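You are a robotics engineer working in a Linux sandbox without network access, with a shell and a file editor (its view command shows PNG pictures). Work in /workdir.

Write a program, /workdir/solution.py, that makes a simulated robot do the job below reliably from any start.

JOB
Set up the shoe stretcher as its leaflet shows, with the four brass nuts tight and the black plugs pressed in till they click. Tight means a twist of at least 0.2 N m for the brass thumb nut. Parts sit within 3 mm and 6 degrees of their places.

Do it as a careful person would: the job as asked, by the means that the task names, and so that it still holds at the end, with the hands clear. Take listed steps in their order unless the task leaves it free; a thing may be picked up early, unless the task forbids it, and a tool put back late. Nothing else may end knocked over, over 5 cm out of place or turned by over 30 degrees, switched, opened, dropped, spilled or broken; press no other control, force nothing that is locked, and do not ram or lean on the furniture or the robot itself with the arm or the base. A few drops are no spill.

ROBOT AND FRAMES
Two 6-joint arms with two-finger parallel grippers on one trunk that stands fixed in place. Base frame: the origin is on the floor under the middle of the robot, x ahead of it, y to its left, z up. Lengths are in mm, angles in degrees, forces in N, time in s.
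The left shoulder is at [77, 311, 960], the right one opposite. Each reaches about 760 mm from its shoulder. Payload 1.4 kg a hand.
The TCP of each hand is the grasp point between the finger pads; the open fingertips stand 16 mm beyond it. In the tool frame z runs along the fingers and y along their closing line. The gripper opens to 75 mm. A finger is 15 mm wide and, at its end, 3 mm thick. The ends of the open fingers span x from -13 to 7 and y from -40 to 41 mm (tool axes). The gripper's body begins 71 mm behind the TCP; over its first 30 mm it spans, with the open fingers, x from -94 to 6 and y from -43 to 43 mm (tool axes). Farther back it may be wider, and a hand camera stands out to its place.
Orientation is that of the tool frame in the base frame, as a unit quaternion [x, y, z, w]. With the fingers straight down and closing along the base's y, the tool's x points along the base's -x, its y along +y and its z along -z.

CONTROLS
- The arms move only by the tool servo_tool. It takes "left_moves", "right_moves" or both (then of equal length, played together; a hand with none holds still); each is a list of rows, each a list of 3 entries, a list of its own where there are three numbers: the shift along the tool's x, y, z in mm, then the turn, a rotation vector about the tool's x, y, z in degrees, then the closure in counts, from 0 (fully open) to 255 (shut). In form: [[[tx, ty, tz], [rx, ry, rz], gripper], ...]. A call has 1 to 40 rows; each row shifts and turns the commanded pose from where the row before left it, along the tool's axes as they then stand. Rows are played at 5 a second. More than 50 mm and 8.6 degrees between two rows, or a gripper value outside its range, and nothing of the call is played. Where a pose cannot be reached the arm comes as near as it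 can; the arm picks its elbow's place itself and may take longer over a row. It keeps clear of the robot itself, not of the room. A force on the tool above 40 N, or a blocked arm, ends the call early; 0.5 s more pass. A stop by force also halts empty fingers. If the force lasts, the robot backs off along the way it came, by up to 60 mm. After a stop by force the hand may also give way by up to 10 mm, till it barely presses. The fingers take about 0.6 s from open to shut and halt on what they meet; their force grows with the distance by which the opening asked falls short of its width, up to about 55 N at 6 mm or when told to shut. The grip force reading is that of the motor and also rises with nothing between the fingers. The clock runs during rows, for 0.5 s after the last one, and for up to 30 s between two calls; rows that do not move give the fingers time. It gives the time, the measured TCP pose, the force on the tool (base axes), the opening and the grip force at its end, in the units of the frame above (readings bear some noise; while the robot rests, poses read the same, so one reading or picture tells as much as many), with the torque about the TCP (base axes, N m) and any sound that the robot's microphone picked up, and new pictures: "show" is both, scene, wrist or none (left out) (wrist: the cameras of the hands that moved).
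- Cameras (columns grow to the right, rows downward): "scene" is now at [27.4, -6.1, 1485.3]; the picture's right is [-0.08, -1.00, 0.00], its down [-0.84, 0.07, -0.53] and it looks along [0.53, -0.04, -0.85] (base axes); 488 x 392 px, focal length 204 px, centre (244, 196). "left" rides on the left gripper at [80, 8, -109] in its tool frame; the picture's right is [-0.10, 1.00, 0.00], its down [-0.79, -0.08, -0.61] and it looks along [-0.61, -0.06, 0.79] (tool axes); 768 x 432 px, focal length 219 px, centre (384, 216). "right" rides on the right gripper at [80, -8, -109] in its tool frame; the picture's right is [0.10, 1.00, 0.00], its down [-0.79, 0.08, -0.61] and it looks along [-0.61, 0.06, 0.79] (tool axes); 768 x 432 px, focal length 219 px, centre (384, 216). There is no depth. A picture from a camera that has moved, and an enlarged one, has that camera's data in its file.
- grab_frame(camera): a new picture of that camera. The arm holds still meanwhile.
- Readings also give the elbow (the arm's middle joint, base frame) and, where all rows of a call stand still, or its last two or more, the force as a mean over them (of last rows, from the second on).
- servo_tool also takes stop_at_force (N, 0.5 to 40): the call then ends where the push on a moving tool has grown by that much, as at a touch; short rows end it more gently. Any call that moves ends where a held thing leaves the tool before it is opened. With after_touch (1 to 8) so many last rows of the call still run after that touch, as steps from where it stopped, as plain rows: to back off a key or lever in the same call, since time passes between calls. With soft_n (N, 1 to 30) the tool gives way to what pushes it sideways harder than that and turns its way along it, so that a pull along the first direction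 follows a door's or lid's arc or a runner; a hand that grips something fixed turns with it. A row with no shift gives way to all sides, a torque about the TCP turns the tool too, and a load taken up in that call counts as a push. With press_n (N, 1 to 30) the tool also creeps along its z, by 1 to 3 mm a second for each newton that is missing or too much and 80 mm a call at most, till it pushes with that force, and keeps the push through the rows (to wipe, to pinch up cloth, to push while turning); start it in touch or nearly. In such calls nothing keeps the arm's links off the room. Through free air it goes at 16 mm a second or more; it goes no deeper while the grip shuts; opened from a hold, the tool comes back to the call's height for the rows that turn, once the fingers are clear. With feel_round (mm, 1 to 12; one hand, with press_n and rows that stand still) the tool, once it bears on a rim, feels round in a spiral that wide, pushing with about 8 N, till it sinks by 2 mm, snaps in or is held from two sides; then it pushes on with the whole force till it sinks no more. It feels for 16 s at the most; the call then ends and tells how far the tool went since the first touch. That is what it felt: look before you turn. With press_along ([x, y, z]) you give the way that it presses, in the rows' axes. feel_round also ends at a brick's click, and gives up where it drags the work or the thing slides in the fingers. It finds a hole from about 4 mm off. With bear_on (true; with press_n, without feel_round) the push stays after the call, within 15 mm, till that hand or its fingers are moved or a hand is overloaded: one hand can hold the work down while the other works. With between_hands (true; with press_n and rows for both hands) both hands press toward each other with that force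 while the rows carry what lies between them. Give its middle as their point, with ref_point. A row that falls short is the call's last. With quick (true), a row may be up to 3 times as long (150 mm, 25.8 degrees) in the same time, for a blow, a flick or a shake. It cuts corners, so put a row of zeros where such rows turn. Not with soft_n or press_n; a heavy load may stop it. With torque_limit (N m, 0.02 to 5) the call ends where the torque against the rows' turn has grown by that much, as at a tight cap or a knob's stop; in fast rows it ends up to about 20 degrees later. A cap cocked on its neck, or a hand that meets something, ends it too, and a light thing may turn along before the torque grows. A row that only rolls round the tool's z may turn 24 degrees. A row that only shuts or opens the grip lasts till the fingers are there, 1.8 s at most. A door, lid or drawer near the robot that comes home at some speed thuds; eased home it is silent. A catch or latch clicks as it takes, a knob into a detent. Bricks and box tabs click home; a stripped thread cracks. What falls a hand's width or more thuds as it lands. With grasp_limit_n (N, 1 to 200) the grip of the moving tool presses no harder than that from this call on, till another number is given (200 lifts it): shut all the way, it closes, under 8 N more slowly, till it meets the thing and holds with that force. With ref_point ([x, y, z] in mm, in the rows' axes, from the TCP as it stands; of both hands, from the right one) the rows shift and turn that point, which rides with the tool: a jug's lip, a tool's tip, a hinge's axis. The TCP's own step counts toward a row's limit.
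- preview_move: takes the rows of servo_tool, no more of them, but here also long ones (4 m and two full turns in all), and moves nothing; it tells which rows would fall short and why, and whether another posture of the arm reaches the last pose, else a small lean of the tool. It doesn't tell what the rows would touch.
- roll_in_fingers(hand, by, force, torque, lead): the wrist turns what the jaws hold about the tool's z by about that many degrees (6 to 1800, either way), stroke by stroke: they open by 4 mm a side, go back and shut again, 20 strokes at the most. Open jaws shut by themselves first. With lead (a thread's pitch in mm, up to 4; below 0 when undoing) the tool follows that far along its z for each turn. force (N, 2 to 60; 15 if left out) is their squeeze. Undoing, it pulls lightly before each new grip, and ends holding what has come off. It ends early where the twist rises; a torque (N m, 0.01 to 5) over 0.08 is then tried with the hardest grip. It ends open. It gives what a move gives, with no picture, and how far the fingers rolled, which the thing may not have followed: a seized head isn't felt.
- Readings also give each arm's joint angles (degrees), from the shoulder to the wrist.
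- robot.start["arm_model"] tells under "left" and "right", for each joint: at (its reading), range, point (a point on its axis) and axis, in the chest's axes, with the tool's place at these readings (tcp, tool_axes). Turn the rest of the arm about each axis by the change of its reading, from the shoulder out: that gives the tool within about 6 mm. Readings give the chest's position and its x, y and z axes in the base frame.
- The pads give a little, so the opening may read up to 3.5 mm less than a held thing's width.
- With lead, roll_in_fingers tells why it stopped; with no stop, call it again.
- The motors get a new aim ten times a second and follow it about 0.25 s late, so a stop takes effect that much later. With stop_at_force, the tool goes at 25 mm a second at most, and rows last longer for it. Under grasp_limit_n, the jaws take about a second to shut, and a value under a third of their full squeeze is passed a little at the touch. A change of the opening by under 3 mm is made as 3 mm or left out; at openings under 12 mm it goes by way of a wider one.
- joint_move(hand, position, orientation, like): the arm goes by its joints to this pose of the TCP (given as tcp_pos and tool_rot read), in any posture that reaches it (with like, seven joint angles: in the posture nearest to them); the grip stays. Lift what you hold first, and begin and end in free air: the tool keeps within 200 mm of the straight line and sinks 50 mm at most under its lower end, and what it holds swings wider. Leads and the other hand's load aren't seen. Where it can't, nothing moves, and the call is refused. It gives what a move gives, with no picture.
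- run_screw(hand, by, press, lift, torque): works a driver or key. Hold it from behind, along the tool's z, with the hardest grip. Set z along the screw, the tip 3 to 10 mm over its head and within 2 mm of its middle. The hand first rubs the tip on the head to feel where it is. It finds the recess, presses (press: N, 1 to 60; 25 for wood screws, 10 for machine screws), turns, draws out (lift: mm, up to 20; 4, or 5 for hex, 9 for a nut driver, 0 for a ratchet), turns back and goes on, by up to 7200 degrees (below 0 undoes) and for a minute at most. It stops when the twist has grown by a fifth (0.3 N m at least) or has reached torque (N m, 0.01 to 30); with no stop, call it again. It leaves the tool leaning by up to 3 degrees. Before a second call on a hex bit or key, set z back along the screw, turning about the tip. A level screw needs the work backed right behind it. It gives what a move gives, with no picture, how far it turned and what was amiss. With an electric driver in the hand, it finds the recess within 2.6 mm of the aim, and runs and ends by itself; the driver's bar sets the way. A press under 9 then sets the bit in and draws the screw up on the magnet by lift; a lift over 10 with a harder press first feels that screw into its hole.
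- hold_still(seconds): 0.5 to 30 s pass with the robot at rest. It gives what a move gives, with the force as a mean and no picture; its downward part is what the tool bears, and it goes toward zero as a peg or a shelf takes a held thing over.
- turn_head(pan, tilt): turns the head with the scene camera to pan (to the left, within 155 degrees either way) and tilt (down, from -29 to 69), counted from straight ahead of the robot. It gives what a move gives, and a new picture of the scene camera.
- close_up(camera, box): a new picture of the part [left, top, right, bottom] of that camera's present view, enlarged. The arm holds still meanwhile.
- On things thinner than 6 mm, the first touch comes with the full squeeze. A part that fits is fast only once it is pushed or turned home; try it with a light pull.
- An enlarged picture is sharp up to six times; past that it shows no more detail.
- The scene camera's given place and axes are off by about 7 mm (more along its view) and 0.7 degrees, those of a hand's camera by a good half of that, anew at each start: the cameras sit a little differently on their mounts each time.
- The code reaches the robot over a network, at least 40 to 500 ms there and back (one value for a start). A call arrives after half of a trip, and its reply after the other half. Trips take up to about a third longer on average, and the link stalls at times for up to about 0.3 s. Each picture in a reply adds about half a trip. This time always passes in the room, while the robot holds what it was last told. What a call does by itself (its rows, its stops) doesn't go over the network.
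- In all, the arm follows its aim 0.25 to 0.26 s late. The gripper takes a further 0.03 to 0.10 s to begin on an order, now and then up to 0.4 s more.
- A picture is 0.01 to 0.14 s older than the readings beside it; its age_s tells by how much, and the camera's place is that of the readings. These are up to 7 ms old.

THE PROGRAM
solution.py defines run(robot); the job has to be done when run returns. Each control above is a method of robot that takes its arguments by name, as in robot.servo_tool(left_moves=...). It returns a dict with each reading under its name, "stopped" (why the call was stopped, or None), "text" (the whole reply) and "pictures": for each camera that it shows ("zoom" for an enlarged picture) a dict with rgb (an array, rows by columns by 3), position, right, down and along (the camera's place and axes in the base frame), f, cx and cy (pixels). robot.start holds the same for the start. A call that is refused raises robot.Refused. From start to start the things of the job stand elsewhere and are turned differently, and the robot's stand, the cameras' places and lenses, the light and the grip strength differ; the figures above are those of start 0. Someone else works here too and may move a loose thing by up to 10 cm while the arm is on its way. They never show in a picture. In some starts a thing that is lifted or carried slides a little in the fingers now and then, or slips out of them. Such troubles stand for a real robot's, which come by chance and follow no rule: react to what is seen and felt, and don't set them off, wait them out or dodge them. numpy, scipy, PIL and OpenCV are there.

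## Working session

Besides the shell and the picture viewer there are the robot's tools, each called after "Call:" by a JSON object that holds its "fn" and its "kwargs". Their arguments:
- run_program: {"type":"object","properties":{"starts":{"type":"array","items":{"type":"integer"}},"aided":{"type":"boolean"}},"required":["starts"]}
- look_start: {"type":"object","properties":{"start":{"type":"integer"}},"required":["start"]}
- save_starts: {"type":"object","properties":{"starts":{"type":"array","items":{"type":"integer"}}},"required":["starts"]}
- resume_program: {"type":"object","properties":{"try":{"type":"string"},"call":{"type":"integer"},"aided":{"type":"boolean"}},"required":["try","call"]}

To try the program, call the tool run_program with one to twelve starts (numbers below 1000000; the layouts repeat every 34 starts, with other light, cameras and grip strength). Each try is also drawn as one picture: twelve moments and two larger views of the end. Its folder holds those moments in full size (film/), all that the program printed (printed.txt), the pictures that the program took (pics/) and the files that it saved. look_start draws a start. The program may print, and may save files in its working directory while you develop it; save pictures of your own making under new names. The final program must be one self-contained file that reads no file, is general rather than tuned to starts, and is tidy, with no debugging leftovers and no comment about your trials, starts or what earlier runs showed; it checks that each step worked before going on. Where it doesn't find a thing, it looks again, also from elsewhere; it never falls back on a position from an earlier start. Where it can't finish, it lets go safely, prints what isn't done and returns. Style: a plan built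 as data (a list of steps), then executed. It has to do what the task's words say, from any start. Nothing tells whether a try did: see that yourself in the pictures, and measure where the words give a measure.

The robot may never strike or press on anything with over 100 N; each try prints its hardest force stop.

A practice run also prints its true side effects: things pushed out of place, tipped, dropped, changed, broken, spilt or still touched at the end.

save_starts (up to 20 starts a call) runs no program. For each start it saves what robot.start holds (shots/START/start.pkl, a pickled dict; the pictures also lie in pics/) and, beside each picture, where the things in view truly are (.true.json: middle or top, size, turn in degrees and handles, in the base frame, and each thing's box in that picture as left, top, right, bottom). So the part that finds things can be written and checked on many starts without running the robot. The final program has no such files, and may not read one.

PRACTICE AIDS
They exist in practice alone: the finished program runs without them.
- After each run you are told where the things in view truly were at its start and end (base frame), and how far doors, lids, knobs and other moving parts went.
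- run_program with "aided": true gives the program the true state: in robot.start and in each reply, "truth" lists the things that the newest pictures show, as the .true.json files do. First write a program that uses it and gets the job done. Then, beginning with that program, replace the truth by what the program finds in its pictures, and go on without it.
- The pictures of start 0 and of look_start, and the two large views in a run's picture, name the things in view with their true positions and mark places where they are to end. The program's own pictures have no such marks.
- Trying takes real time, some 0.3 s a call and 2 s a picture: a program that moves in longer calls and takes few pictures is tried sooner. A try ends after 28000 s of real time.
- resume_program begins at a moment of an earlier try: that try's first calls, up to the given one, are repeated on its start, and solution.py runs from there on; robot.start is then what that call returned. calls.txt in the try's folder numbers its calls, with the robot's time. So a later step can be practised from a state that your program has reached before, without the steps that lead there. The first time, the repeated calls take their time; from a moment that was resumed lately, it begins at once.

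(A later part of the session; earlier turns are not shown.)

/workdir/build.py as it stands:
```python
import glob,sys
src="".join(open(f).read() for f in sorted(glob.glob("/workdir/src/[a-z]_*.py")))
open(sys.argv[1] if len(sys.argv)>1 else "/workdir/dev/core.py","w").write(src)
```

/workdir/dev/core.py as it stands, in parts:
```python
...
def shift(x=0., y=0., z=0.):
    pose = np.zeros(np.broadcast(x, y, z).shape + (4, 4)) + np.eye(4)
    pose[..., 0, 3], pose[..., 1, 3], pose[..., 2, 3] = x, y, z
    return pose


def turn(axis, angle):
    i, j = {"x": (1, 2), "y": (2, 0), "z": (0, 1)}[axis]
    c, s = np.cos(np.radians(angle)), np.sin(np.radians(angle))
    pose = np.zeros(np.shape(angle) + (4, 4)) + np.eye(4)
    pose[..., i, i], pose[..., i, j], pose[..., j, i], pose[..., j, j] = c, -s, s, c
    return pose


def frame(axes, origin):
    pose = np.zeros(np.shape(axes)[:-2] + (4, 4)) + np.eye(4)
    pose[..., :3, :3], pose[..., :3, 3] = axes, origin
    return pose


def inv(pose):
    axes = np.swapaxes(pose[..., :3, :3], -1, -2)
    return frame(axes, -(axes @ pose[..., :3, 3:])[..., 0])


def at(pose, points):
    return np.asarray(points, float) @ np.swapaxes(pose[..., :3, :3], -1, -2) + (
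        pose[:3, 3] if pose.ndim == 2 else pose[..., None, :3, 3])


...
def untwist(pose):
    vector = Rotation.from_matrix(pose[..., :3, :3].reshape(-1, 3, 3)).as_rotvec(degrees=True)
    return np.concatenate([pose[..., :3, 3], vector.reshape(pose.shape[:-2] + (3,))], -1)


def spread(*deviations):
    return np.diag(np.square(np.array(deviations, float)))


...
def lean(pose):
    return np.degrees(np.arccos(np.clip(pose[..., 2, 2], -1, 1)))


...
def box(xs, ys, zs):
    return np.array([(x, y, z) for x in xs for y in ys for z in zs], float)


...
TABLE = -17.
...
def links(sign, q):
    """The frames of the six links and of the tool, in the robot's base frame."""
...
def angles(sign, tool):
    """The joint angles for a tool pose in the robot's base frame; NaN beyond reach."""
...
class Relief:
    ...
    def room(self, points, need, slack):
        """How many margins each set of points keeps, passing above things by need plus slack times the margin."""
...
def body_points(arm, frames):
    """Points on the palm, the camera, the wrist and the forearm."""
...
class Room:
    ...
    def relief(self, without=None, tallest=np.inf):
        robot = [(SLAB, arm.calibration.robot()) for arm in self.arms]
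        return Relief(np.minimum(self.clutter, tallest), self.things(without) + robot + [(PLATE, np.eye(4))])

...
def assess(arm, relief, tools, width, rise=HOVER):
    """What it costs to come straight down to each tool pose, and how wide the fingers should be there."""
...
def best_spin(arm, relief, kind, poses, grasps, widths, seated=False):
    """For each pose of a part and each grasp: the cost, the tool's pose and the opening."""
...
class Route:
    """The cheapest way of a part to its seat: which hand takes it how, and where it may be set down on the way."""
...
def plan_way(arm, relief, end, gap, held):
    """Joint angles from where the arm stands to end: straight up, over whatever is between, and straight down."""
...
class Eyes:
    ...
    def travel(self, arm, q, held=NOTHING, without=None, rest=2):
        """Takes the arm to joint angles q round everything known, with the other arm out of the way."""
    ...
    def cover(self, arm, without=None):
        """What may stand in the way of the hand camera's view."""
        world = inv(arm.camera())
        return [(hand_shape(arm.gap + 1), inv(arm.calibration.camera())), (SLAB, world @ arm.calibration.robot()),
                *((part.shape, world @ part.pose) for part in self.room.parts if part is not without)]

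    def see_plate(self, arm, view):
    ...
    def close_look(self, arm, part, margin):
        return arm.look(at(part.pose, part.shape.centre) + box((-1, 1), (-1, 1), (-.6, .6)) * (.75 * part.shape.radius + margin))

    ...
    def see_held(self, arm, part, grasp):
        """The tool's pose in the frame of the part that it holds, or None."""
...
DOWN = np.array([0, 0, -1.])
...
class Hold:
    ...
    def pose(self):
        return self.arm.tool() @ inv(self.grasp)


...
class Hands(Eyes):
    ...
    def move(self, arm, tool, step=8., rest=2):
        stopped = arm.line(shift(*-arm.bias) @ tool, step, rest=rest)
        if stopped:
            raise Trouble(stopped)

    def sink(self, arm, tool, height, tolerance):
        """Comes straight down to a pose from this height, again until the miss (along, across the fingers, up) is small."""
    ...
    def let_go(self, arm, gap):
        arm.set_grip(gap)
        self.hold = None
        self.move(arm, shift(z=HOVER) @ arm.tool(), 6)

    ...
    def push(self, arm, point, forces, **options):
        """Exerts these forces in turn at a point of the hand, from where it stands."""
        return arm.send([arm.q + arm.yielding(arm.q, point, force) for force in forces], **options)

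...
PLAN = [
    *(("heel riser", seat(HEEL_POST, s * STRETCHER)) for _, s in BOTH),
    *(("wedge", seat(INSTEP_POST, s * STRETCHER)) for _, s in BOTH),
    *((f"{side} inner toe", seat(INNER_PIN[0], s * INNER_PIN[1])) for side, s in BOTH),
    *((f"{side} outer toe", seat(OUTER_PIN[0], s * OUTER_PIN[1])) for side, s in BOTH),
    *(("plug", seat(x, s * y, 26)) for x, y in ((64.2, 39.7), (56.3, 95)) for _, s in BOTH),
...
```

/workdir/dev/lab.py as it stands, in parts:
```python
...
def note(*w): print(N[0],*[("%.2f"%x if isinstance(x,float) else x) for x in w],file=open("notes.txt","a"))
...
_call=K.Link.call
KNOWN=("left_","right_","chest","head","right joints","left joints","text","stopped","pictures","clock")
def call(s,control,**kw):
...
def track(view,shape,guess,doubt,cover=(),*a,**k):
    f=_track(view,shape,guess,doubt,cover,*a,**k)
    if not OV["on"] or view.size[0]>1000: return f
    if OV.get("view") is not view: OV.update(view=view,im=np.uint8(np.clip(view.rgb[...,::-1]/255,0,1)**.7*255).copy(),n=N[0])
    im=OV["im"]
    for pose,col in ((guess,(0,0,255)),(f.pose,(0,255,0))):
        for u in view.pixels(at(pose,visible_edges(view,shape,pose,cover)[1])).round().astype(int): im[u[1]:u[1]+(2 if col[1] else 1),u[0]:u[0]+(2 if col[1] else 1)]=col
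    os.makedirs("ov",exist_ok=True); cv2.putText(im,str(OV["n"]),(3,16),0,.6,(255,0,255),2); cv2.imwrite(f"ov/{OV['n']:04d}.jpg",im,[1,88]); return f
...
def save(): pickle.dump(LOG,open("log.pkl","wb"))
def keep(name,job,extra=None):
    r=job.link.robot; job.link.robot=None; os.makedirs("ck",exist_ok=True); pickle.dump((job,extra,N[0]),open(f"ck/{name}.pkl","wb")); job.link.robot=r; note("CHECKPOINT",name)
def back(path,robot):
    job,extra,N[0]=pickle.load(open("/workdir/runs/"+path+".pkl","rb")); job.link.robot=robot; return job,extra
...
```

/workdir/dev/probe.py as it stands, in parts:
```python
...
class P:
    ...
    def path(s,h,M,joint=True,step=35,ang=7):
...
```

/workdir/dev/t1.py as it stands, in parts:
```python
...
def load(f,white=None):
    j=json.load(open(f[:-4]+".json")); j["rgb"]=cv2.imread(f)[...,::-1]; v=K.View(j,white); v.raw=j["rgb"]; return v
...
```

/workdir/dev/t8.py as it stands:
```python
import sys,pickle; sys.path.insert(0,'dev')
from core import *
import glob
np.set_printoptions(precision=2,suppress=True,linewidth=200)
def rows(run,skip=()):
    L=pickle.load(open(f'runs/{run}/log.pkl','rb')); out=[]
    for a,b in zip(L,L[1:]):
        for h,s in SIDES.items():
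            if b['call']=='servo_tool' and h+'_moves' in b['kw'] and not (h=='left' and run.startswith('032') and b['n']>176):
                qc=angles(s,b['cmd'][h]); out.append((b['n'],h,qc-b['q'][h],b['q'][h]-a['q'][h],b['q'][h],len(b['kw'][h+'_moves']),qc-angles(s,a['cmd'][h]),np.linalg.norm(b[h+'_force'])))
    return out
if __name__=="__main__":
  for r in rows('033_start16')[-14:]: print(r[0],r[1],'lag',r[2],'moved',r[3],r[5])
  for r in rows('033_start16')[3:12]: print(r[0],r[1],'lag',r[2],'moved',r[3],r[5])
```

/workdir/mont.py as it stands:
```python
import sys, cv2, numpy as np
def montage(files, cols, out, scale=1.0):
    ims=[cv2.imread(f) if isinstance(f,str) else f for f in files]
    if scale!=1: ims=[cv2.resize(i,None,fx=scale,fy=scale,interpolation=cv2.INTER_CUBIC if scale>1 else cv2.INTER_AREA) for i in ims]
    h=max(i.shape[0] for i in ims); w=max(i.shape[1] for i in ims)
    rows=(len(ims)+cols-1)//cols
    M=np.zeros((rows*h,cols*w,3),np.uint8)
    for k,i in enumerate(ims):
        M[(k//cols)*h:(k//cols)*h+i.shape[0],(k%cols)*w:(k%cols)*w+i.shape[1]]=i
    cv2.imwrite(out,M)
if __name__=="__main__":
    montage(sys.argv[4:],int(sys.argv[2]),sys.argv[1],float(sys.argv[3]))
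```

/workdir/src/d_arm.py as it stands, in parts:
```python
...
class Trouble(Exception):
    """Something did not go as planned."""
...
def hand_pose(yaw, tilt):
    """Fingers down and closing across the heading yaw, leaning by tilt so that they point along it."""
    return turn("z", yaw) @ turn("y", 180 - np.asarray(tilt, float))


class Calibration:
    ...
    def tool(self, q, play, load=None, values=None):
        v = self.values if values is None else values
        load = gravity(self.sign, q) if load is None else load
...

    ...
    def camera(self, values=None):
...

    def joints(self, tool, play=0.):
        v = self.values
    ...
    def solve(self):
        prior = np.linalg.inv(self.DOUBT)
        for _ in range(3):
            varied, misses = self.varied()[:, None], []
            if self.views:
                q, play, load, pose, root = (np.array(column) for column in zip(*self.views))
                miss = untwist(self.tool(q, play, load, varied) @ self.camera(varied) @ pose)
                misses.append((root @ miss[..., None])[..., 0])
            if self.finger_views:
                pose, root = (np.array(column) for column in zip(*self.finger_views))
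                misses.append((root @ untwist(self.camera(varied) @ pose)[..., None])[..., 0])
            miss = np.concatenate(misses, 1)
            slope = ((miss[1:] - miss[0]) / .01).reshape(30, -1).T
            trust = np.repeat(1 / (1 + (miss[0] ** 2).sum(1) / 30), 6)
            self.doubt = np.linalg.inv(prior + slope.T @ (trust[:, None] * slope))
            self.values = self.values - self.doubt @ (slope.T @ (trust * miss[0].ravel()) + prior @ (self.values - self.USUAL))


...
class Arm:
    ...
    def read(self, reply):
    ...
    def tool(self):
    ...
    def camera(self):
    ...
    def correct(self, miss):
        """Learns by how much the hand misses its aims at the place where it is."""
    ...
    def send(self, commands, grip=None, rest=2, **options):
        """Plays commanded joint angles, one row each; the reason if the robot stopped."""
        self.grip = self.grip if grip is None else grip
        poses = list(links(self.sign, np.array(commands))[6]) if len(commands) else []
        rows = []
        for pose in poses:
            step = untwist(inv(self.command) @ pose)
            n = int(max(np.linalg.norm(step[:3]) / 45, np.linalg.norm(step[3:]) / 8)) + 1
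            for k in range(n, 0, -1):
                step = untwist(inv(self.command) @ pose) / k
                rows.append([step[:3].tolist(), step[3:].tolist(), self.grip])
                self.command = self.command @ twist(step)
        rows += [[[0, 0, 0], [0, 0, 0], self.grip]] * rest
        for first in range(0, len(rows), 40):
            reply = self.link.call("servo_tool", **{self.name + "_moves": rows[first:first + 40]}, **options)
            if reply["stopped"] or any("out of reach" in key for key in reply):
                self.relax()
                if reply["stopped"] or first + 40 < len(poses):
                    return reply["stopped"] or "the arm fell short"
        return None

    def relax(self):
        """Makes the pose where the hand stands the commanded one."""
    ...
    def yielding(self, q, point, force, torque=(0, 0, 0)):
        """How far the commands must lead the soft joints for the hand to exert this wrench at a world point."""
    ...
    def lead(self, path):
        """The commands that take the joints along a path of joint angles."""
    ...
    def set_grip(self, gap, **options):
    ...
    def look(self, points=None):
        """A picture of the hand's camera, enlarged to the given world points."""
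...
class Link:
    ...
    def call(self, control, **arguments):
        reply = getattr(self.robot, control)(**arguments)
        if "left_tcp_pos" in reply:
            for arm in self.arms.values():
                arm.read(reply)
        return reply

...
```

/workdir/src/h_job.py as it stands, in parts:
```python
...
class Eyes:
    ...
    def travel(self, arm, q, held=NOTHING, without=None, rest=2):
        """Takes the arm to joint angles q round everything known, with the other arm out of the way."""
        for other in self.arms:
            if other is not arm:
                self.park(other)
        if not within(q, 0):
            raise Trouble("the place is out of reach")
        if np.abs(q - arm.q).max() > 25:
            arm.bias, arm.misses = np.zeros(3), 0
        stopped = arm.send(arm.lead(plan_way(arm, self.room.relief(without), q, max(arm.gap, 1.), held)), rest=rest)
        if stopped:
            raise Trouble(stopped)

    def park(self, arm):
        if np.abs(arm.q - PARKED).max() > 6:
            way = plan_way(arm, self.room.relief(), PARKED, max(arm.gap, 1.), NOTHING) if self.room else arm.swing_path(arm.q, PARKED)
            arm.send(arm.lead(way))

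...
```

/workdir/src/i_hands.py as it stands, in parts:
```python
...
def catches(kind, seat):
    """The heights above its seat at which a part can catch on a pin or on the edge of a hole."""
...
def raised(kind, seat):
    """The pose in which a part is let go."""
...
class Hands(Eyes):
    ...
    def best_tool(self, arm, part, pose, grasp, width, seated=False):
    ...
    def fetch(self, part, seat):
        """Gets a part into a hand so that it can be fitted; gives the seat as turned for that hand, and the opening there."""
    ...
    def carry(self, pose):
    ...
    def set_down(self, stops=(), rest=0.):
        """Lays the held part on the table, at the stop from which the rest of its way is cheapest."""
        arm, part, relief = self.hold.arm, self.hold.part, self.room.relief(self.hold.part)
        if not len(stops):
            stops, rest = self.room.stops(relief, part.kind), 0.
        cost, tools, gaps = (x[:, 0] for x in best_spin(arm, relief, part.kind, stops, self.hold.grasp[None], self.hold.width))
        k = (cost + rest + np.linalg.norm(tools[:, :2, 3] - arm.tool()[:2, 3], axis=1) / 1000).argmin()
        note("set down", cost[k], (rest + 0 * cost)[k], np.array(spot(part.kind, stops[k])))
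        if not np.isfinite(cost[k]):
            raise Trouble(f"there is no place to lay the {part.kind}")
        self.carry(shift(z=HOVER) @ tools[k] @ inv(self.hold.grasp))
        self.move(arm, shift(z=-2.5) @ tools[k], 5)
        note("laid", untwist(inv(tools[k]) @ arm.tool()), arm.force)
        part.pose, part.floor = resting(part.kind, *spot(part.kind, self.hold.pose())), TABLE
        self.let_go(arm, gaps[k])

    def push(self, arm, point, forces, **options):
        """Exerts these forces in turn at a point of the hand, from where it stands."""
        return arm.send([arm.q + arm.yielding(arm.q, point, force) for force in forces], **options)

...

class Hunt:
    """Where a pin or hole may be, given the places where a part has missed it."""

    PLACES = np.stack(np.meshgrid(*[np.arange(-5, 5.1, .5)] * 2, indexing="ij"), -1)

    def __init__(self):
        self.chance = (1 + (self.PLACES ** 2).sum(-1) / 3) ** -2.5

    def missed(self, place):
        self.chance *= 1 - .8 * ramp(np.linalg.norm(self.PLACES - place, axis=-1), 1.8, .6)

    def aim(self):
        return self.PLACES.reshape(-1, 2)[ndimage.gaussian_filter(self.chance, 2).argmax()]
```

View /workdir/v/m.png

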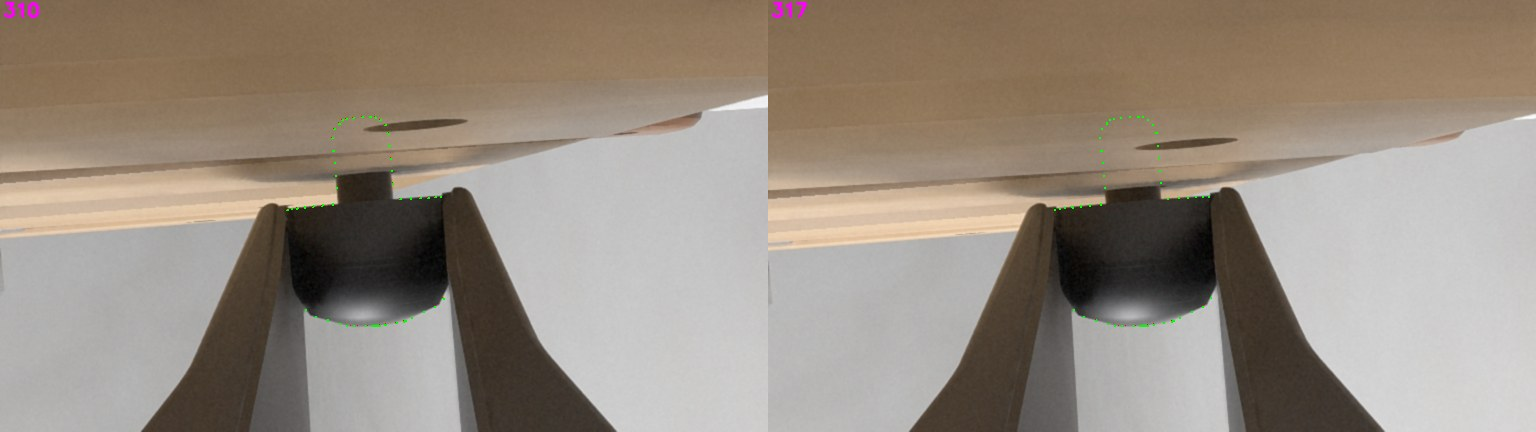

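```bash
cd /workdir; cat > solution.py <<'E'
import sys; sys.path.insert(0,"/workdir/dev")
from lab import *
def touch_poses(point,tilts):
    hands=hand_pose(np.arange(0,360,15.)[:,None],np.array(tilts,float)[None]).reshape(-1,4,4)
    tip=at(hands,box((-2.8,5),(0,),(16,)))
    off=at(hands,np.array([(2.,0,16)]))[:,0]; off[:,2]=tip[...,2].min(1)
    return shift(*(point-off).T)@hands
def run(robot):
  try:
    J,(G,S,gap)=back("035_start16/ck/p1",robot); a=J.hold.arm; p=J.hold.part
    J.move(a,shift(z=-1)@S@G,5); note("in",untwist(inv(S)@J.hold.pose()),a.force)
    J.let_go(a,gap); p.pose=shift(z=2)@S; p.fitted=True
    J.close_look(a,p,10)
    top=at(p.pose,(0,0,13)); T=touch_poses(top,range(-10,45,5))
    c=assess(a,J.room.relief(p),T,0.)[0]; q=a.calibration.joints(T)
    tw=np.array([np.linalg.norm(a.yielding(qq,top,DOWN)[3:]) if np.isfinite(cc) else 9 for qq,cc in zip(q,c)])
    k=(c+3*tw).argmin(); T=T[k]; note("press pose",c[k],tw[k],q[k],180-lean(T))
    J.travel(a,a.calibration.joints(shift(z=30)@T),rest=3)
    J.see_plate(a,a.look())
    view=J.close_look(a,p,10); f=track(view,p.shape,inv(a.camera())@p.pose,spread(2,2,2,1,1,.01),J.cover(a,p)[:1],(5,3,1.5,1)); note("plug",f.share,untwist(inv(S)@a.camera()@f.pose))
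    a.set_grip(0,rest=6)
    J.sink(a,shift(z=4)@T,14,(1.5,1.2,2))
    keep("p2",J,(S,T,top,p))
    J.move(a,shift(z=-2)@T,4); note("touch",untwist(inv(T)@a.tool()),a.force)
    for F in (6,12,16,20,24,28,32):
        J.push(a,top,[(F-2)*DOWN,F*DOWN],rest=3); note("push",F,a.tool()[:3,3]-T[:3,3],a.force)
    J.push(a,top,[f*DOWN for f in (24,16,8,0)],rest=1)
    J.move(a,shift(z=30)@T); a.set_grip(75)
    view=J.close_look(a,p,10); f=track(view,p.shape,inv(a.camera())@p.pose,spread(2,2,2,1,1,.01),J.cover(a,p)[:1],(5,3,1.5,1)); note("plug",f.share,untwist(inv(S)@a.camera()@f.pose))
    keep("p3",J)
  except Exception: traceback.print_exc(file=sys.stdout)
  save()
E
```

```text
(no output)
```

Call:
{"fn": "resume_program", "kwargs": {"try": "035_start16", "call": 310}}

```text
start 16: the program ran to its end; ended at 836 s after 24 calls; force stops 0; side effects: none; picture: runs/036_start16/film.png
truly, at the start (base frame, mm): left outer toe half middle [494.0, 294.0, 753.0], turned -90.0 degrees; left inner toe half middle [496.0, 222.0, 753.0], turned -86.0 degrees; spreader wedge middle [447.0, 383.0, 753.0], turned 84.0 degrees; instep block middle [598.0, 413.0, 750.0], turned -41.0 degrees; heel riser middle [357.0, 250.0, 746.0], turned -80.0 degrees; heel block middle [255.0, 223.0, 757.0], turned 77.0 degrees; right outer toe half middle [419.0, -256.0, 753.0], turned -100.0 degrees; right inner toe half middle [513.0, -151.0, 753.0], turned -98.0 degrees; spreader wedge middle [538.0, -294.0, 753.0], turned 67.0 degrees; instep block middle [645.0, -247.0, 750.0], turned 172.0 degrees; heel riser middle [352.0, -147.0, 746.0], turned -61.0 degrees; heel block middle [277.0, -246.0, 757.0], turned 104.0 degrees; pressure plug middle [273.0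, 330.0, 749.0], turned 180.0 degrees; pressure plug middle [257.0, 104.0, 749.0], turned 61.0 degrees; brass thumb nut middle [459.0, 436.0, 747.0], turned -89.0 degrees; brass thumb nut middle [236.0, 444.0, 747.0], turned -143.0 degrees
truly, at the end (base frame, mm): left outer toe half middle [477.0, 121.0, 771.0], turned -90.0 degrees; left inner toe half middle [481.0, 72.0, 771.0], turned -90.0 degrees; spreader wedge middle [425.0, 96.0, 771.0], turned -91.0 degrees; instep block middle [598.0, 413.0, 750.0], turned -41.0 degrees; heel riser middle [326.0, 96.0, 764.0], turned -92.0 degrees; heel block middle [255.0, 223.0, 757.0], turned 77.0 degrees; right outer toe half middle [478.0, -61.0, 771.0], turned -90.0 degrees; right inner toe half middle [481.0, -13.0, 771.0], turned -90.0 degrees; spreader wedge middle [425.0, -36.0, 771.0], turned -91.0 degrees; instep block middle [645.0, -247.0, 750.0], turned 172.0 degrees; heel riser middle [326.0, -36.0, 764.0], turned -90.0 degrees; heel block middle [277.0, -246.0, 757.0], turned 104.0 degrees; pressure plug middle [488.0, 70.0, 786.0], turned 92.0 degrees; brass thumb nut middle [459.0, 436.0, 747.0], turned -89.0 degrees; pressure plug middle [233.0, -324.0, 749.0], turned 101.0 degrees; pressure plug middle [541.0, -380.0, 749.0], turned 46.0 degrees
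```

```bash
cd /workdir; cat runs/036_start16/notes.txt; python3 mont.py v/m.png 2 .8 $(ls runs/036_start16/ov/*.jpg | tail -4)
```

```text
311 in [ 1.3 -0.3  1.8 -0.4  0.2 -0. ] [0.  1.  4.6]
314 press pose 0.27 0.03 [ 28.2  54.6  60.6  61.2 103.   71.1] 15.00
316 plate 0.90 0.93 372.72 [-0.4  0.2 -0.1  0.   0.  -0.1]
317 plug 0.98 [-1.1  0.4  3.1 -0.   0.   0. ]
319 sink [2.3 0.2 1.3] [0. 0. 0.]
321 sink [-0.2 -0.6 -1.6] [0.8 1.  0.7]
321 CHECKPOINT p2
322 touch [ 0.1 -1.2  0.1  0.3 -0.1 -0.2] [ 7.  -3.7 -0.3]
323 push 6 [ 0.3 -0.7 -1.4] [-4.8  2.8  3.2]
324 push 12 [-0.3 -0.7 -2.8] [-2.5  1.   9.8]
325 push 16 [-0.8 -0.2 -3.8] [-1.9  0.  13.8]
326    + {'heard': 'snap'}
326 push 20 [-0.9 -0.1 -5.6] [-4.4  2.7 18.3]
327 push 24 [-1.1 -0.  -6.2] [-3.   1.5 23.5]
328 push 28 [-2.5  1.  -9.4] [-4.   2.  26.2]
329    ! servo_tool stopped in row 4 (left hand): the arm was blocked (hand on something outside); the commanded pose is now the measured one
329    + {'stops so far': 1}
330    + {'stops so far': 1}
330 push 32 [ 0.3 -0.9 -2.6] [-0.2  0.1  1.7]
331    + {'stops so far': 1}
332    + {'stops so far': 1}
333    + {'stops so far': 1}
334 plug 1.00 [-1.1 -0.2  3.  -0.   0.  -0. ]
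334 CHECKPOINT p3
```

View /workdir/v/m.png

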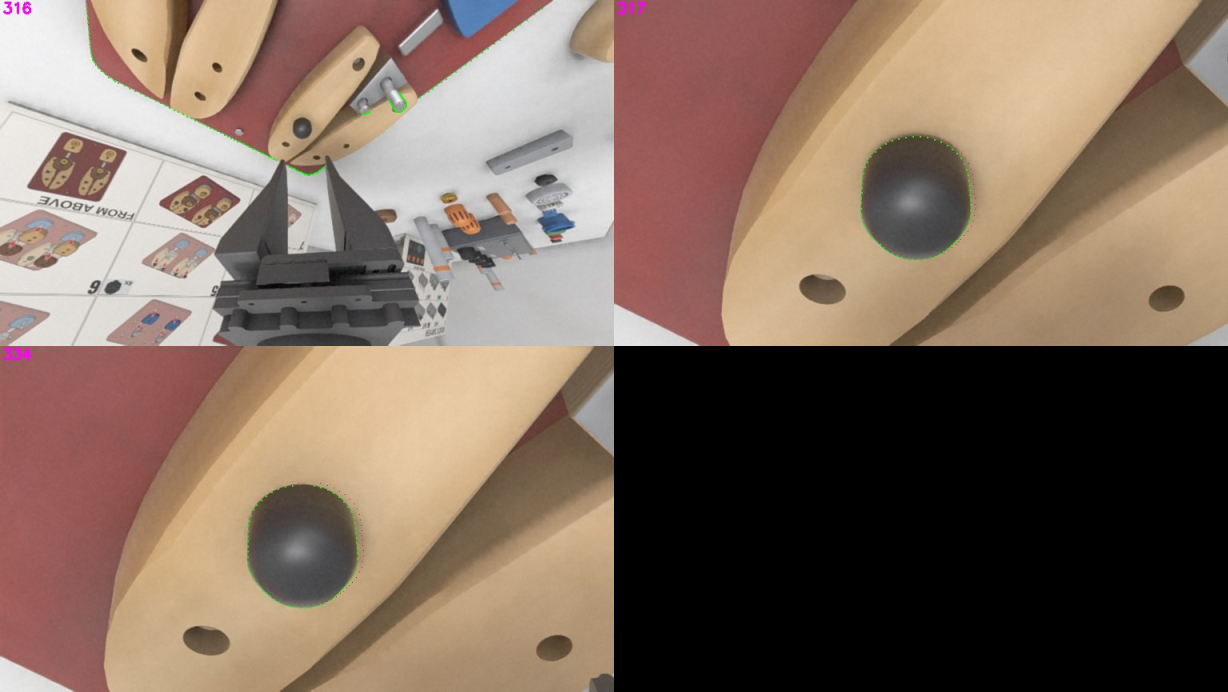

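```bash
cd /workdir; python3 - <<'E'
p='src/i_hands.py'; s=open(p).read()
a=s.index('    def push(self'); b=s.index('class Hunt')
s=s[:a]+'''    def push(self, arm, point, forces, rest=3):
        """Exerts these forces in turn at a point of the hand, from where it stands."""
        stopped = arm.send([arm.q + arm.yielding(arm.q, point, force) for force in forces], rest=rest)
        if stopped:
            raise Trouble(stopped)

    def shake(self, pose, strength):
        """Bears down on the held part while rocking it sideways and about its upright axis."""
        arm, place = self.hold.arm, self.hold.pose()[:3, 3]
        phase = np.linspace(0, 4 * np.pi, 33)[1:]
        sideways = (3.5 + strength) * np.sin(phase)[:, None] * np.where(phase[:, None] <= 2 * np.pi, (1, 0, 0), (0, 1, 0))
        poses = shift(*place) @ turn("z", (1 + .8 * strength) * np.sin(1.5 * phase)) @ frame(pose[:3, :3], (0, 0, 0))
        path = arm.calibration.joints(poses @ self.hold.grasp)
        leads = [arm.yielding(q, place, force + (3 + strength) * DOWN) for q, force in zip(path, sideways)]
        stopped = arm.send(arm.lead(path) + leads, rest=1)
        if stopped:
            raise Trouble(stopped)

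    def look_again(self):
        """Measures anew where the hand is and how the part lies in it."""
        hold = self.hold
        self.see_plate(hold.arm, hold.arm.look())
        seen = self.see_held(hold.arm, hold.part, hold.grasp)
        if seen is None:
            raise Trouble(f"the {hold.part.kind} is not seen in the hand")
        hold.grasp = seen

    def thread_on(self, seat):
        """Lowers the held part until it has caught its first pin or hole."""
        hold, arm, top, hunt = self.hold, self.hold.arm, catches(self.hold.part.kind, seat)[0], Hunt()
        self.carry(shift(z=top + 20) @ seat)
        for tries in range(30):
            aim = shift(*hunt.aim()) @ seat
            if tries % 5 == 0:
                self.look_again()
                if not np.isfinite(self.best_tool(arm, hold.part, shift(z=top) @ seat, hold.grasp, hold.width - 4, True)[0]):
                    raise Trouble(f"the {hold.part.kind} has turned in the fingers")
                self.move(arm, shift(z=top + 16) @ aim @ hold.grasp, 12, 1)
            self.move(arm, shift(z=top - 5.5) @ aim @ hold.grasp, 5)
            miss = hold.pose()[:3, 3] - aim[:3, 3]
            note("peck", miss - (0, 0, top), hunt.aim(), arm.bias, untwist(inv(aim) @ hold.pose())[3:], arm.force)
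            if miss[2] < top - 2.6:
                return
            hunt.missed(miss[:2] + hunt.aim())
            arm.correct(miss * (1, 1, 0))
            self.move(arm, shift(*hunt.aim(), top + 16) @ seat @ hold.grasp, 12, 3 if tries % 5 == 4 else 1)
        raise Trouble(f"the {hold.part.kind} did not catch")

    def work_down(self, seat, pitched):
        """Slides a part that has caught down its pins, shaking it where it sticks; gives the height that is left."""
        def height():
            return hold.pose()[2, 3] - seat[2, 3]

        hold, stuck = self.hold, 0
        while height() > 2.6 and stuck < 4:
            before = height()
            level = max([level for level in catches(hold.part.kind, seat) if level < before + 2.2] + [3])
            pose = pitched if level > 3 else seat
            if stuck:
                self.shake(pose, stuck)
            else:
                self.move(hold.arm, shift(z=level - 5.5) @ pose @ hold.grasp, 5)
            note("down", stuck, level, untwist(inv(seat) @ hold.pose()), hold.arm.force)
            stuck = 0 if height() < level - 2.2 or height() < before - 2.5 and stuck else stuck + 1
        return height()

    def slide_on(self, part, seat):
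        """Fits a part over its pins."""
        seat, gap = self.fetch(part, seat)
        arm, pitched = self.hold.arm, seat @ turn("y", -3.5 * ("toe" in part.kind))
        self.thread_on(pitched)
        left = self.work_down(seat, pitched)
        part.pose, part.fitted = shift(z=left * (left > 2.6)) @ seat, True
        self.let_go(arm, gap)
        return arm

    def touch_pose(self, point, without=None):
        """The arm and the tool's pose that best set the shut fingertips on a point."""
        hands = hand_pose(np.arange(0, 360, 15.)[:, None], np.arange(-15, 50, 5.)).reshape(-1, 4, 4)
        tips = at(hands, [(2, 0, 16)])[:, 0]
        tips[:, 2] = at(hands, [(-2.8, 0, 16), (5, 0, 16)])[..., 2].min(1)
        tools, relief, choices = shift(*(point - tips).T) @ hands, self.room.relief(without), []
        for arm in self.arms:
            for cost, tool, q in zip(assess(arm, relief, tools, 0.)[0], tools, arm.calibration.joints(tools)):
                if np.isfinite(cost):
                    choices.append((cost + 3 * np.linalg.norm(arm.yielding(q, point, DOWN)[3:]), arm, tool))
        if not choices:
            raise Trouble("no hand can get there")
        return min(choices, key=lambda choice: choice[0])[1:]

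    def plug_in(self, part, seat):
        """Stands a plug in its hole."""
        seat, gap = self.fetch(part, seat)
        arm = self.hold.arm
        self.thread_on(seat)
        self.move(arm, shift(z=-1) @ seat @ self.hold.grasp, 5)
        note("in", untwist(inv(seat) @ self.hold.pose()), arm.force)
        part.pose, part.fitted = shift(z=2) @ seat, True
        self.let_go(arm, gap)

    def press_home(self, part):
        """Presses a plug that stands in its hole until it clicks."""
        arm, tool = self.touch_pose(at(part.pose, (0, 0, 13)), part)
        self.travel(arm, arm.calibration.joints(shift(z=30) @ tool), rest=3)
        self.see_plate(arm, arm.look())
        fit = track(self.close_look(arm, part, 10), part.shape, inv(arm.camera()) @ part.pose, spread(1.5, 1.5, .7, 1, 1, .01),
                    self.cover(arm, part)[:1], (4, 2.5, 1.5, 1))
        off = (arm.camera() @ fit.pose)[:3, 3] - part.pose[:3, 3]
        note("standing", fit.share, off)
        tool, top = shift(*off[:2]) @ tool, at(part.pose, (0, 0, 13))
        arm.set_grip(0, rest=5)
        self.sink(arm, shift(z=4) @ tool, 14, (1.8, 1.3, 2.5))
        self.move(arm, shift(z=-2) @ tool, 4)
        self.link.heard.clear()
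        for force in (8, 14, 18, 21, 24, 27):
            self.push(arm, top, np.outer((force - 3, force), DOWN))
            note("push", force, arm.tool()[:3, 3] - tool[:3, 3], arm.force)
            if "snap" in " ".join(self.link.heard):
                break
        self.push(arm, top, np.outer((.6 * force, .3 * force, 0), DOWN), 0)
        self.move(arm, shift(z=30) @ tool)


'''+s[b:]
open(p,'w').write(s)
p='src/d_arm.py'; s=open(p).read()
s=s.replace('''        if "left_tcp_pos" in reply:''','''        self.heard += [reply["heard"]] if "heard" in reply else []
        if "left_tcp_pos" in reply:''')
open(p,'w').write(s)
p='dev/lab.py'; s=open(p).read()
s=s.replace('"pictures","clock")','"pictures","clock","stops so far")')
open(p,'w').write(s)
E
python3 build.py
cat > solution.py <<'E'
import sys; sys.path.insert(0,"/workdir/dev")
from lab import *
def run(robot):
  try:
    J,_=back("036_start16/ck/p3",robot)
    for i,(kind,S) in list(enumerate(PLAN))[9:16]:
        ps=[p for p in J.room.parts if p.kind==kind and not p.fitted]
        cs=[Route(J.room,J.room.relief(p),p,raised(kind,S)).cost for p in ps]; note(kind,np.array(cs)); p=ps[int(np.argmin(cs))]
        if kind=="plug": J.plug_in(p,S); J.press_home(p)
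        else: a=J.slide_on(p,S); J.close_look(a,p,10)
        keep(f"s{i}",J)
    a=J.arms[0]; p=min([p for p in J.room.parts if p.kind=="nut"],key=lambda p:np.hypot(p.pose[0,3]-34,p.pose[1,3]-406))
    a.set_grip(75); V=[]
    for tilt,z in ((55,45),(40,40),(15,30)):
        T=shift(*p.pose[:2,3],TABLE+z)@hand_pose(0,tilt)@shift(z=-12)
        J.travel(a,a.calibration.joints(T),rest=4); v=J.close_look(a,p,8); V.append((v,a.camera(),p.pose))
    pickle.dump(V,open("nutviews.pkl","wb"))
  except Exception: traceback.print_exc(file=sys.stdout)
  save()
E
```

```text
(no output)
```

Call:
{"fn": "resume_program", "kwargs": {"try": "036_start16", "call": 334}}

```text
start 16: the program ran to its end; ended at 887 s after 21 calls; force stops 0; side effects: plug inner right is still touched; picture: runs/037_start16/film.png
truly, at the start (base frame, mm): left outer toe half middle [494.0, 294.0, 753.0], turned -90.0 degrees; left inner toe half middle [496.0, 222.0, 753.0], turned -86.0 degrees; spreader wedge middle [447.0, 383.0, 753.0], turned 84.0 degrees; instep block middle [598.0, 413.0, 750.0], turned -41.0 degrees; heel riser middle [357.0, 250.0, 746.0], turned -80.0 degrees; heel block middle [255.0, 223.0, 757.0], turned 77.0 degrees; right outer toe half middle [419.0, -256.0, 753.0], turned -100.0 degrees; right inner toe half middle [513.0, -151.0, 753.0], turned -98.0 degrees; spreader wedge middle [538.0, -294.0, 753.0], turned 67.0 degrees; instep block middle [645.0, -247.0, 750.0], turned 172.0 degrees; heel riser middle [352.0, -147.0, 746.0], turned -61.0 degrees; heel block middle [277.0, -246.0, 757.0], turned 104.0 degrees; pressure plug middle [273.0, 330.0, 749.0], turned 180.0 degrees; pressure plug middle [257.0, 104.0, 749.0],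 turned 61.0 degrees; brass thumb nut middle [459.0, 436.0, 747.0], turned -89.0 degrees; brass thumb nut middle [236.0, 444.0, 747.0], turned -143.0 degrees
truly, at the end (base frame, mm): left outer toe half middle [477.0, 121.0, 771.0], turned -90.0 degrees; left inner toe half middle [481.0, 72.0, 771.0], turned -90.0 degrees; spreader wedge middle [425.0, 96.0, 771.0], turned -91.0 degrees; instep block middle [598.0, 413.0, 750.0], turned -41.0 degrees; heel riser middle [326.0, 96.0, 764.0], turned -92.0 degrees; heel block middle [255.0, 223.0, 757.0], turned 77.0 degrees; right outer toe half middle [478.0, -61.0, 771.0], turned -90.0 degrees; right inner toe half middle [481.0, -13.0, 771.0], turned -90.0 degrees; spreader wedge middle [425.0, -36.0, 771.0], turned -91.0 degrees; instep block middle [645.0, -247.0, 750.0], turned 172.0 degrees; heel riser middle [326.0, -36.0, 764.0], turned -90.0 degrees; heel block middle [277.0, -246.0, 757.0], turned 104.0 degrees; pressure plug middle [488.0, 70.0, 786.0], turned 92.0 degrees; pressure plug middle [257.0, 104.0, 749.0], turned 61.0 degrees; brass thumb nut middle [459.0, 436.0, 747.0], turned -89.0 degrees; brass thumb nut middle [236.0, 444.0, 747.0], turned -143.0 degrees
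/workdir/dev/core.py:1468: RuntimeWarning: invalid value encountered in multiply
  note("set down", cost[k], (rest + 0 * cost)[k], np.array(spot(part.kind, stops[k])))
Traceback (most recent call last):
  File "solution.py", line 9, in run
    if kind=="plug": J.plug_in(p,S); J.press_home(p)
                     ~~~~~~~~~^^^^^
  File "/workdir/dev/core.py", line 1569, in plug_in
    seat, gap = self.fetch(part, seat)
                ~~~~~~~~~~^^^^^^^^^^^^
  File "/workdir/dev/core.py", line 1448, in fetch
    self.set_down(route.stops, route.rest)
    ~~~~~~~~~~~~~^^^^^^^^^^^^^^^^^^^^^^^^^
  File "/workdir/dev/core.py", line 1470, in set_down
    raise Trouble(f"there is no place to lay the {part.kind}")
core.Trouble: there is no place to lay the plug
```

```bash
cd /workdir; cat runs/037_start16/notes.txt | cut -c1-150
```

```text
334 plug [ 7.6 14.4  5.4]
334 route plug right 5.36 0.53 1.20 False False
338 loose plug 1.00 0.00 [ 1.6  1.3 -0.7 -0.  -0.  -1.2]
338 route plug right 5.36 0.53 1.20 False False
342 sink [-1.5 -2.7 -6.4] [0. 0. 0.]
344 sink [-0.1 -4.6  8.4] [ 0.5 -1.7 -2.2]
346 sink [-1.6 -0.8 -4.7] [ 1.6 -2.8 -0.8]
348 sink [-1.2 -0.1 -3.1] [ 1.5 -3.3 -2. ]
349 sink [-1.4  0.6 -2. ] [ 1.2 -3.6 -2.9]
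351 sink [-0.3 -1.  -0.9] [ 0.8 -3.8 -3.5]
352 touched 17.50
353 gripped 16.40 18.00
355 held plug 1.00 0.00 [ 1.8 -0.1  1.2  0.   0.  -0.4]
355 fit cost inf
355 set down inf nan [ 138. -202.   80.]
```

```bash
cd /workdir; python3 - <<'E'
import sys; sys.path.insert(0,'/workdir/dev')
from t8 import *
for r in rows('037_start16')[2:]: print(r[0],r[1],'lag',r[2],'moved',r[3],r[5])
print(r[4])
E
```

```text
339 right lag [ 0.47 -3.22  0.93  0.23 -1.43  1.33] moved [-0.14 -0.26  0.33 -0.17  0.01  0.62] 3
340 right lag [ 0.47 -3.15  0.81  0.32 -1.43  1.1 ] moved [ 0.   -0.07  0.12 -0.09 -0.    0.23] 1
341 right lag [ 0.56 -3.37 -0.57  0.72 -1.47  0.99] moved [ 0.    0.12 -0.39  0.99 -0.1   0.18] 2
342 right lag [ 0.56  0.08  2.31 -1.51 -1.46  0.33] moved [-0.01  1.74  0.65 -3.13 -0.02 -0.13] 6
343 right lag [ 0.69 -3.48  0.42  0.66 -1.46  1.07] moved [ 0.07 -2.02 -1.39  3.31  0.02  0.24] 4
344 right lag [ 0.67 -0.29  2.07 -1.64 -1.45  1.06] moved [ 0.   -0.05  1.92 -3.09 -0.01 -0.01] 6
345 right lag [ 0.63 -3.17  0.9   1.24 -1.47  1.05] moved [ 0.17 -0.62  0.29  1.81  0.03  0.13] 3
346 right lag [ 0.68  0.36  1.94 -1.19 -1.43  1.06] moved [-0.07  1.67  0.82 -2.93 -0.04 -0.02] 6
347 right lag [ 0.6  -3.23 -0.57  1.16 -1.47  0.9 ] moved [ 0.15 -1.65 -1.2   3.24  0.05  0.23] 4
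348 right lag [ 0.7   0.26  2.23 -1.57 -1.43  0.15] moved [-0.11  1.68  0.75 -2.64 -0.04 -0.04] 7
349 right lag [ 0.69  0.23  2.36 -1.85 -1.4   0.16] moved [ 0.03  1.92  1.45 -3.17 -0.02  0.01] 6
350 right lag [ 0.7  -3.1  -0.09  0.61 -1.41  0.97] moved [ 0.03 -2.49 -1.29  3.72  0.01  0.01] 5
351 right lag [ 0.72  0.31  2.33 -1.51 -1.41  0.18] moved [-0.04  2.48  1.05 -3.87 -0.   -0.01] 8
352 right lag [ 0.7   0.11  2.39 -1.35 -1.43  0.23] moved [ 0.02  0.2  -0.06 -0.15  0.02 -0.05] 10
353 right lag [ 0.7   0.1   2.42 -1.41 -1.43  0.24] moved [-0.    0.01 -0.03  0.05 -0.   -0.  ] 6
354 right lag [ 0.79 -3.93  0.62  0.29 -0.13  1.2 ] moved [ 0.   -1.34 -2.56  4.81  0.21  0.09] 7
[ -8.35  64.45  51.32  62.48  81.72 -52.95]
```

```bash
cd /workdir; python3 - <<'E'
p='src/d_arm.py'; s=open(p).read()
s=s.replace('''                self.relax()
                if reply["stopped"] or first''','''                for arm in self.link.arms.values():
                    arm.relax()
                if reply["stopped"] or first''')
open(p,'w').write(s)
p='src/h_job.py'; s=open(p).read()
a=s.index('        stopped = arm.send(arm.lead(plan_way('); b=s.index('    def park')
s=s[:a]+'''        for _ in range(3):
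            stopped = arm.send(arm.lead(plan_way(arm, self.room.relief(without), q, max(arm.gap, 1.), held)), rest=rest)
            if stopped:
                raise Trouble(stopped)
            if np.abs(arm.q - q).max() < 2.5:
                return
            note("travel missed", arm.q - q)
            arm.relax()
        raise Trouble("the arm did not get to its place")

'''+s[b:]
open(p,'w').write(s)
p='src/i_hands.py'; s=open(p).read()
s=s.replace("best_spin(arm, relief, part.kind, stops, self.hold.grasp[None], self.hold.width))","best_spin(arm, relief, part.kind, shift(z=3) @ stops, self.hold.grasp[None], self.hold.width))")
s=s.replace('''note("set down", cost[k], (rest + 0 * cost)[k],''','''note("set down", cost[k], (cost + rest)[k],''')
s=s.replace("self.move(arm, shift(z=-2.5) @ tools[k], 5)","self.move(arm, shift(z=-5) @ tools[k], 5)")
open(p,'w').write(s)
E
python3 build.py; sed -i 's|J,_=back("036_start16/ck/p3",robot)|J,_=back("036_start16/ck/p3",robot); [a.relax() for a in J.arms]|' solution.py
```

```text
(no output)
```

Call:
{"fn": "resume_program", "kwargs": {"try": "036_start16", "call": 334}}

```text
start 16: the program ran to its end; ended at 1003 s after 72 calls; force stops 0; side effects: none; picture: runs/038_start16/film.png
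truly, at the start (base frame, mm): left outer toe half middle [494.0, 294.0, 753.0], turned -90.0 degrees; left inner toe half middle [496.0, 222.0, 753.0], turned -86.0 degrees; spreader wedge middle [447.0, 383.0, 753.0], turned 84.0 degrees; instep block middle [598.0, 413.0, 750.0], turned -41.0 degrees; heel riser middle [357.0, 250.0, 746.0], turned -80.0 degrees; heel block middle [255.0, 223.0, 757.0], turned 77.0 degrees; right outer toe half middle [419.0, -256.0, 753.0], turned -100.0 degrees; right inner toe half middle [513.0, -151.0, 753.0], turned -98.0 degrees; spreader wedge middle [538.0, -294.0, 753.0], turned 67.0 degrees; instep block middle [645.0, -247.0, 750.0], turned 172.0 degrees; heel riser middle [352.0, -147.0, 746.0], turned -61.0 degrees; heel block middle [277.0, -246.0, 757.0], turned 104.0 degrees; pressure plug middle [273.0, 330.0, 749.0], turned 180.0 degrees; pressure plug middle [257.0, 104.0, 749.0], turned 61.0 degrees; brass thumb nut middle [459.0, 436.0, 747.0], turned -89.0 degrees; brass thumb nut middle [236.0, 444.0, 747.0], turned -143.0 degrees
truly, at the end (base frame, mm): left outer toe half middle [477.0, 121.0, 771.0], turned -90.0 degrees; left inner toe half middle [481.0, 72.0, 771.0], turned -90.0 degrees; spreader wedge middle [425.0, 96.0, 771.0], turned -91.0 degrees; instep block middle [598.0, 413.0, 750.0], turned -41.0 degrees; heel riser middle [326.0, 96.0, 764.0], turned -92.0 degrees; heel block middle [255.0, 223.0, 757.0], turned 77.0 degrees; right outer toe half middle [478.0, -61.0, 771.0], turned -90.0 degrees; right inner toe half middle [481.0, -12.0, 771.0], turned -90.0 degrees; spreader wedge middle [425.0, -36.0, 771.0], turned -91.0 degrees; instep block middle [645.0, -247.0, 750.0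], turned 172.0 degrees; heel riser middle [326.0, -36.0, 764.0], turned -90.0 degrees; heel block middle [277.0, -246.0, 757.0], turned 104.0 degrees; pressure plug middle [488.0, 70.0, 786.0], turned 92.0 degrees; brass thumb nut middle [459.0, 436.0, 747.0], turned -89.0 degrees; brass thumb nut middle [236.0, 444.0, 747.0], turned -143.0 degrees; pressure plug middle [233.0, -324.0, 749.0], turned 101.0 degrees
Traceback (most recent call last):
  File "solution.py", line 9, in run
    if kind=="plug": J.plug_in(p,S); J.press_home(p)
                     ~~~~~~~~~^^^^^
  File "/workdir/dev/core.py", line 1576, in plug_in
    seat, gap = self.fetch(part, seat)
                ~~~~~~~~~~^^^^^^^^^^^^
  File "/workdir/dev/core.py", line 1446, in fetch
    route = self.pick(part, seat)
  File "/workdir/dev/core.py", line 1426, in pick
    self.travel(arm, arm.calibration.joints(shift(z=max(HOVER, depth + 15)) @ tool), rest=0)
    ~~~~~~~~~~~^^^^^^^^^^^^^^^^^^^^^^^^^^^^^^^^^^^^^^^^^^^^^^^^^^^^^^^^^^^^^^^^^^^^^^^^^^^^^
  File "/workdir/dev/core.py", line 1231, in travel
    raise Trouble("the arm did not get to its place")
core.Trouble: the arm did not get to its place
```

```bash
cd /workdir; cat runs/038_start16/notes.txt | cut -c1-150 | grep -v -e touched -e gripped
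```

```text
336 plug [ 7.6 14.4  5.4]
336 route plug right 5.36 0.53 1.20 False False
340 loose plug 1.00 0.00 [ 1.7  1.5 -0.7  0.  -0.  -1.2]
340 route plug right 5.36 0.53 1.20 False False
343 sink [ 0.5 -1.1  1.1] [0. 0. 0.]
344 sink [ 0.2 -0.8  0.3] [ 0.6 -0.2  0.6]
348 held plug 1.00 0.00 [ 0.8 -0.1  0.2  0.  -0.3 -0.1]
348 fit cost inf
348 set down 0.24 4.83 [ 110. -336.  -80.]
350 laid [ 1.8  1.6  3.5 -0.4  0.2  0.2] [-1.  -0.7  4.7]
352 route plug right 2.10 0.53 1.20 True True
355 loose plug 1.00 0.00 [-0.1  1.2 -0.2  0.   0.  -0. ]
355 route plug right 2.10 0.53 1.20 True True
358 sink [ 0.4  0.7 -1.7] [0. 0. 0.]
359 sink [ 0.5 -1.1  2.3] [-0.4  0.1 -0.9]
361 sink [-0.4  4.  -0.3] [-0.1  0.4 -0.1]
363 sink [-0.   0.2 -0.5] [-1.2  0.1 -0.2]
367 held plug 1.00 0.00 [-0.4  0.   0.3 -0.1  0.7  0.2]
367 fit cost 1.25
369 plate 0.37 0.11 109.35 [-0.8 -1.  -0.5  0.2  0.  -0.1]
370 held plug 0.97 0.00 [-0.1 -0.   0.1  0.1  0.3 -0.2]
372 peck [-0.2  0.4 -2. ] [0. 0.] [0. 0. 0.] [0.1 0.3 0.1] [-0.6 -1.3  4.7]
374 peck [ 0.1  0.2 -4.4] [ 0.  -0.5] [-0.1  0.2  0. ] [ 0.  0. -0.] [ 0.2 -0.5  3. ]
375 in [ 0.4  0.3  1.8  0.   0.  -0. ] [-1.3 -1.   4.1]
379 plate 0.86 0.47 384.52 [ 0.2 -0.5 -0.4 -0.   0.   0. ]
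380 standing 1.00 [ 0.7 -0.4  0.3]
382 sink [-0.4  1.  -0.3] [0. 0. 0.]
384 push 8 [-0.4 -0.6  0.1] [1.3 1.5 6.8]
385    + {'heard': 'snap'}
385 push 14 [-1.2 -1.  -2. ] [ 3.1  2.6 15. ]
387 CHECKPOINT s9
387 plug [ 9.  14.9]
387 route plug left 9.02 2.73 1.20 False False
391 travel missed [ 0.3  2.5 -4.4  0.9 -0.1  0. ]
394 loose plug 1.00 0.00 [ 1.   0.   1.9 -0.  -0.   1.1]
394 route plug left 9.01 2.85 1.20 False False
395    + {'left hand out of reach, approached as far as the arm can': "row 7 (row 7: the arm would meet the robot's body; short by 12.0 mm and 1.0 deg
397 travel missed [ 0.3 -2.3 -1.5  3.3 -0.3 -0.1]
399    + {'left hand out of reach, approached as far as the arm can': "row 9 (row 9: the arm would meet the robot's body; short by 7.0 mm and 0.0 degr
401 travel missed [ 0.  -1.3 -1.1  3.4 -0.2 -0.1]
403    + {'left hand out of reach, approached as far as the arm can': "row 9 (row 9: the arm would meet the robot's body; short by 13.0 mm and 1.0 deg
405 travel missed [ 0.1 -0.3 -2.8  4.4  0.2 -0.1]
```

```bash
cd /workdir; python3 - <<'E'
import sys; sys.path.insert(0,'/workdir/dev')
from t8 import *
import core
L=pickle.load(open('runs/038_start16/log.pkl','rb'))
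J,_,n=pickle.load(open('runs/038_start16/ck/s9.pkl','rb')); a=J.arms[0]
for r in L:
    if r['n'] in (391,393,395,397,401):
        q=r['q']['left']; P=body_points(a,links(-1,q)); 
        print(r['n'],q,r['left_tcp_pos'],'min x pt',P[P[:,0].argmin()], 'cam',at(links(-1,q)[6],(82,8,-118)),'lowest',P[P[:,2].argmin()], [v for k,v in r.items() if 'reach' in k])
        if r['n']==395: print(angles(-1,r['cmd']['left']), at(r['cmd']['left'],(82,8,-118)))
E
ls runs/038_start16/film | tail -3
```

```text
391 [73.64 72.33 22.61 43.49 84.21 -5.72] [230.4, -324.5, 870.1] min x pt [ 134.15 -101.61 1088.7 ] cam [ 218.59 -184.96  903.19] lowest [ 207.17 -192.58  884.25] []
393 [73.42 69.32 27.51 42.6  84.21 -5.7 ] [230.7, -317.2, 872.9] min x pt [ 134.78  -98.42 1097.36] cam [ 218.5  -178.19  908.3 ] lowest [ 207.   -185.54  889.3 ] []
395 [73.74 68.06 37.2  33.82 84.94 -4.86] [229.0, -318.5, 842.0] min x pt [ 133.41 -101.6  1082.32] cam [ 214.84 -179.66  876.68] lowest [ 203.48 -187.25  857.69] ["row 7 (row 7: the arm would meet the robot's body; short by 12.0 mm and 1.0 degrees)"]
[73.78 72.   39.93 28.76 86.09 -3.98] [ 213.12 -178.41  830.98]
397 [73.78 68.   37.61 33.31 84.81 -4.9 ] [228.4, -319.2, 841.0] min x pt [ 133.13 -101.69 1081.69] cam [ 214.57 -180.14  875.31] lowest [ 203.18 -187.76  856.35] []
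401 [73.53 68.98 38.01 33.35 84.91 -4.9 ] [230.2, -314.7, 827.7] min x pt [ 135.48 -103.45 1074.05] cam [ 215.87 -176.57  865.38] lowest [ 204.41 -183.79  846.31] []
09_978s.png
10_1003s.png
11_1003s.png
```

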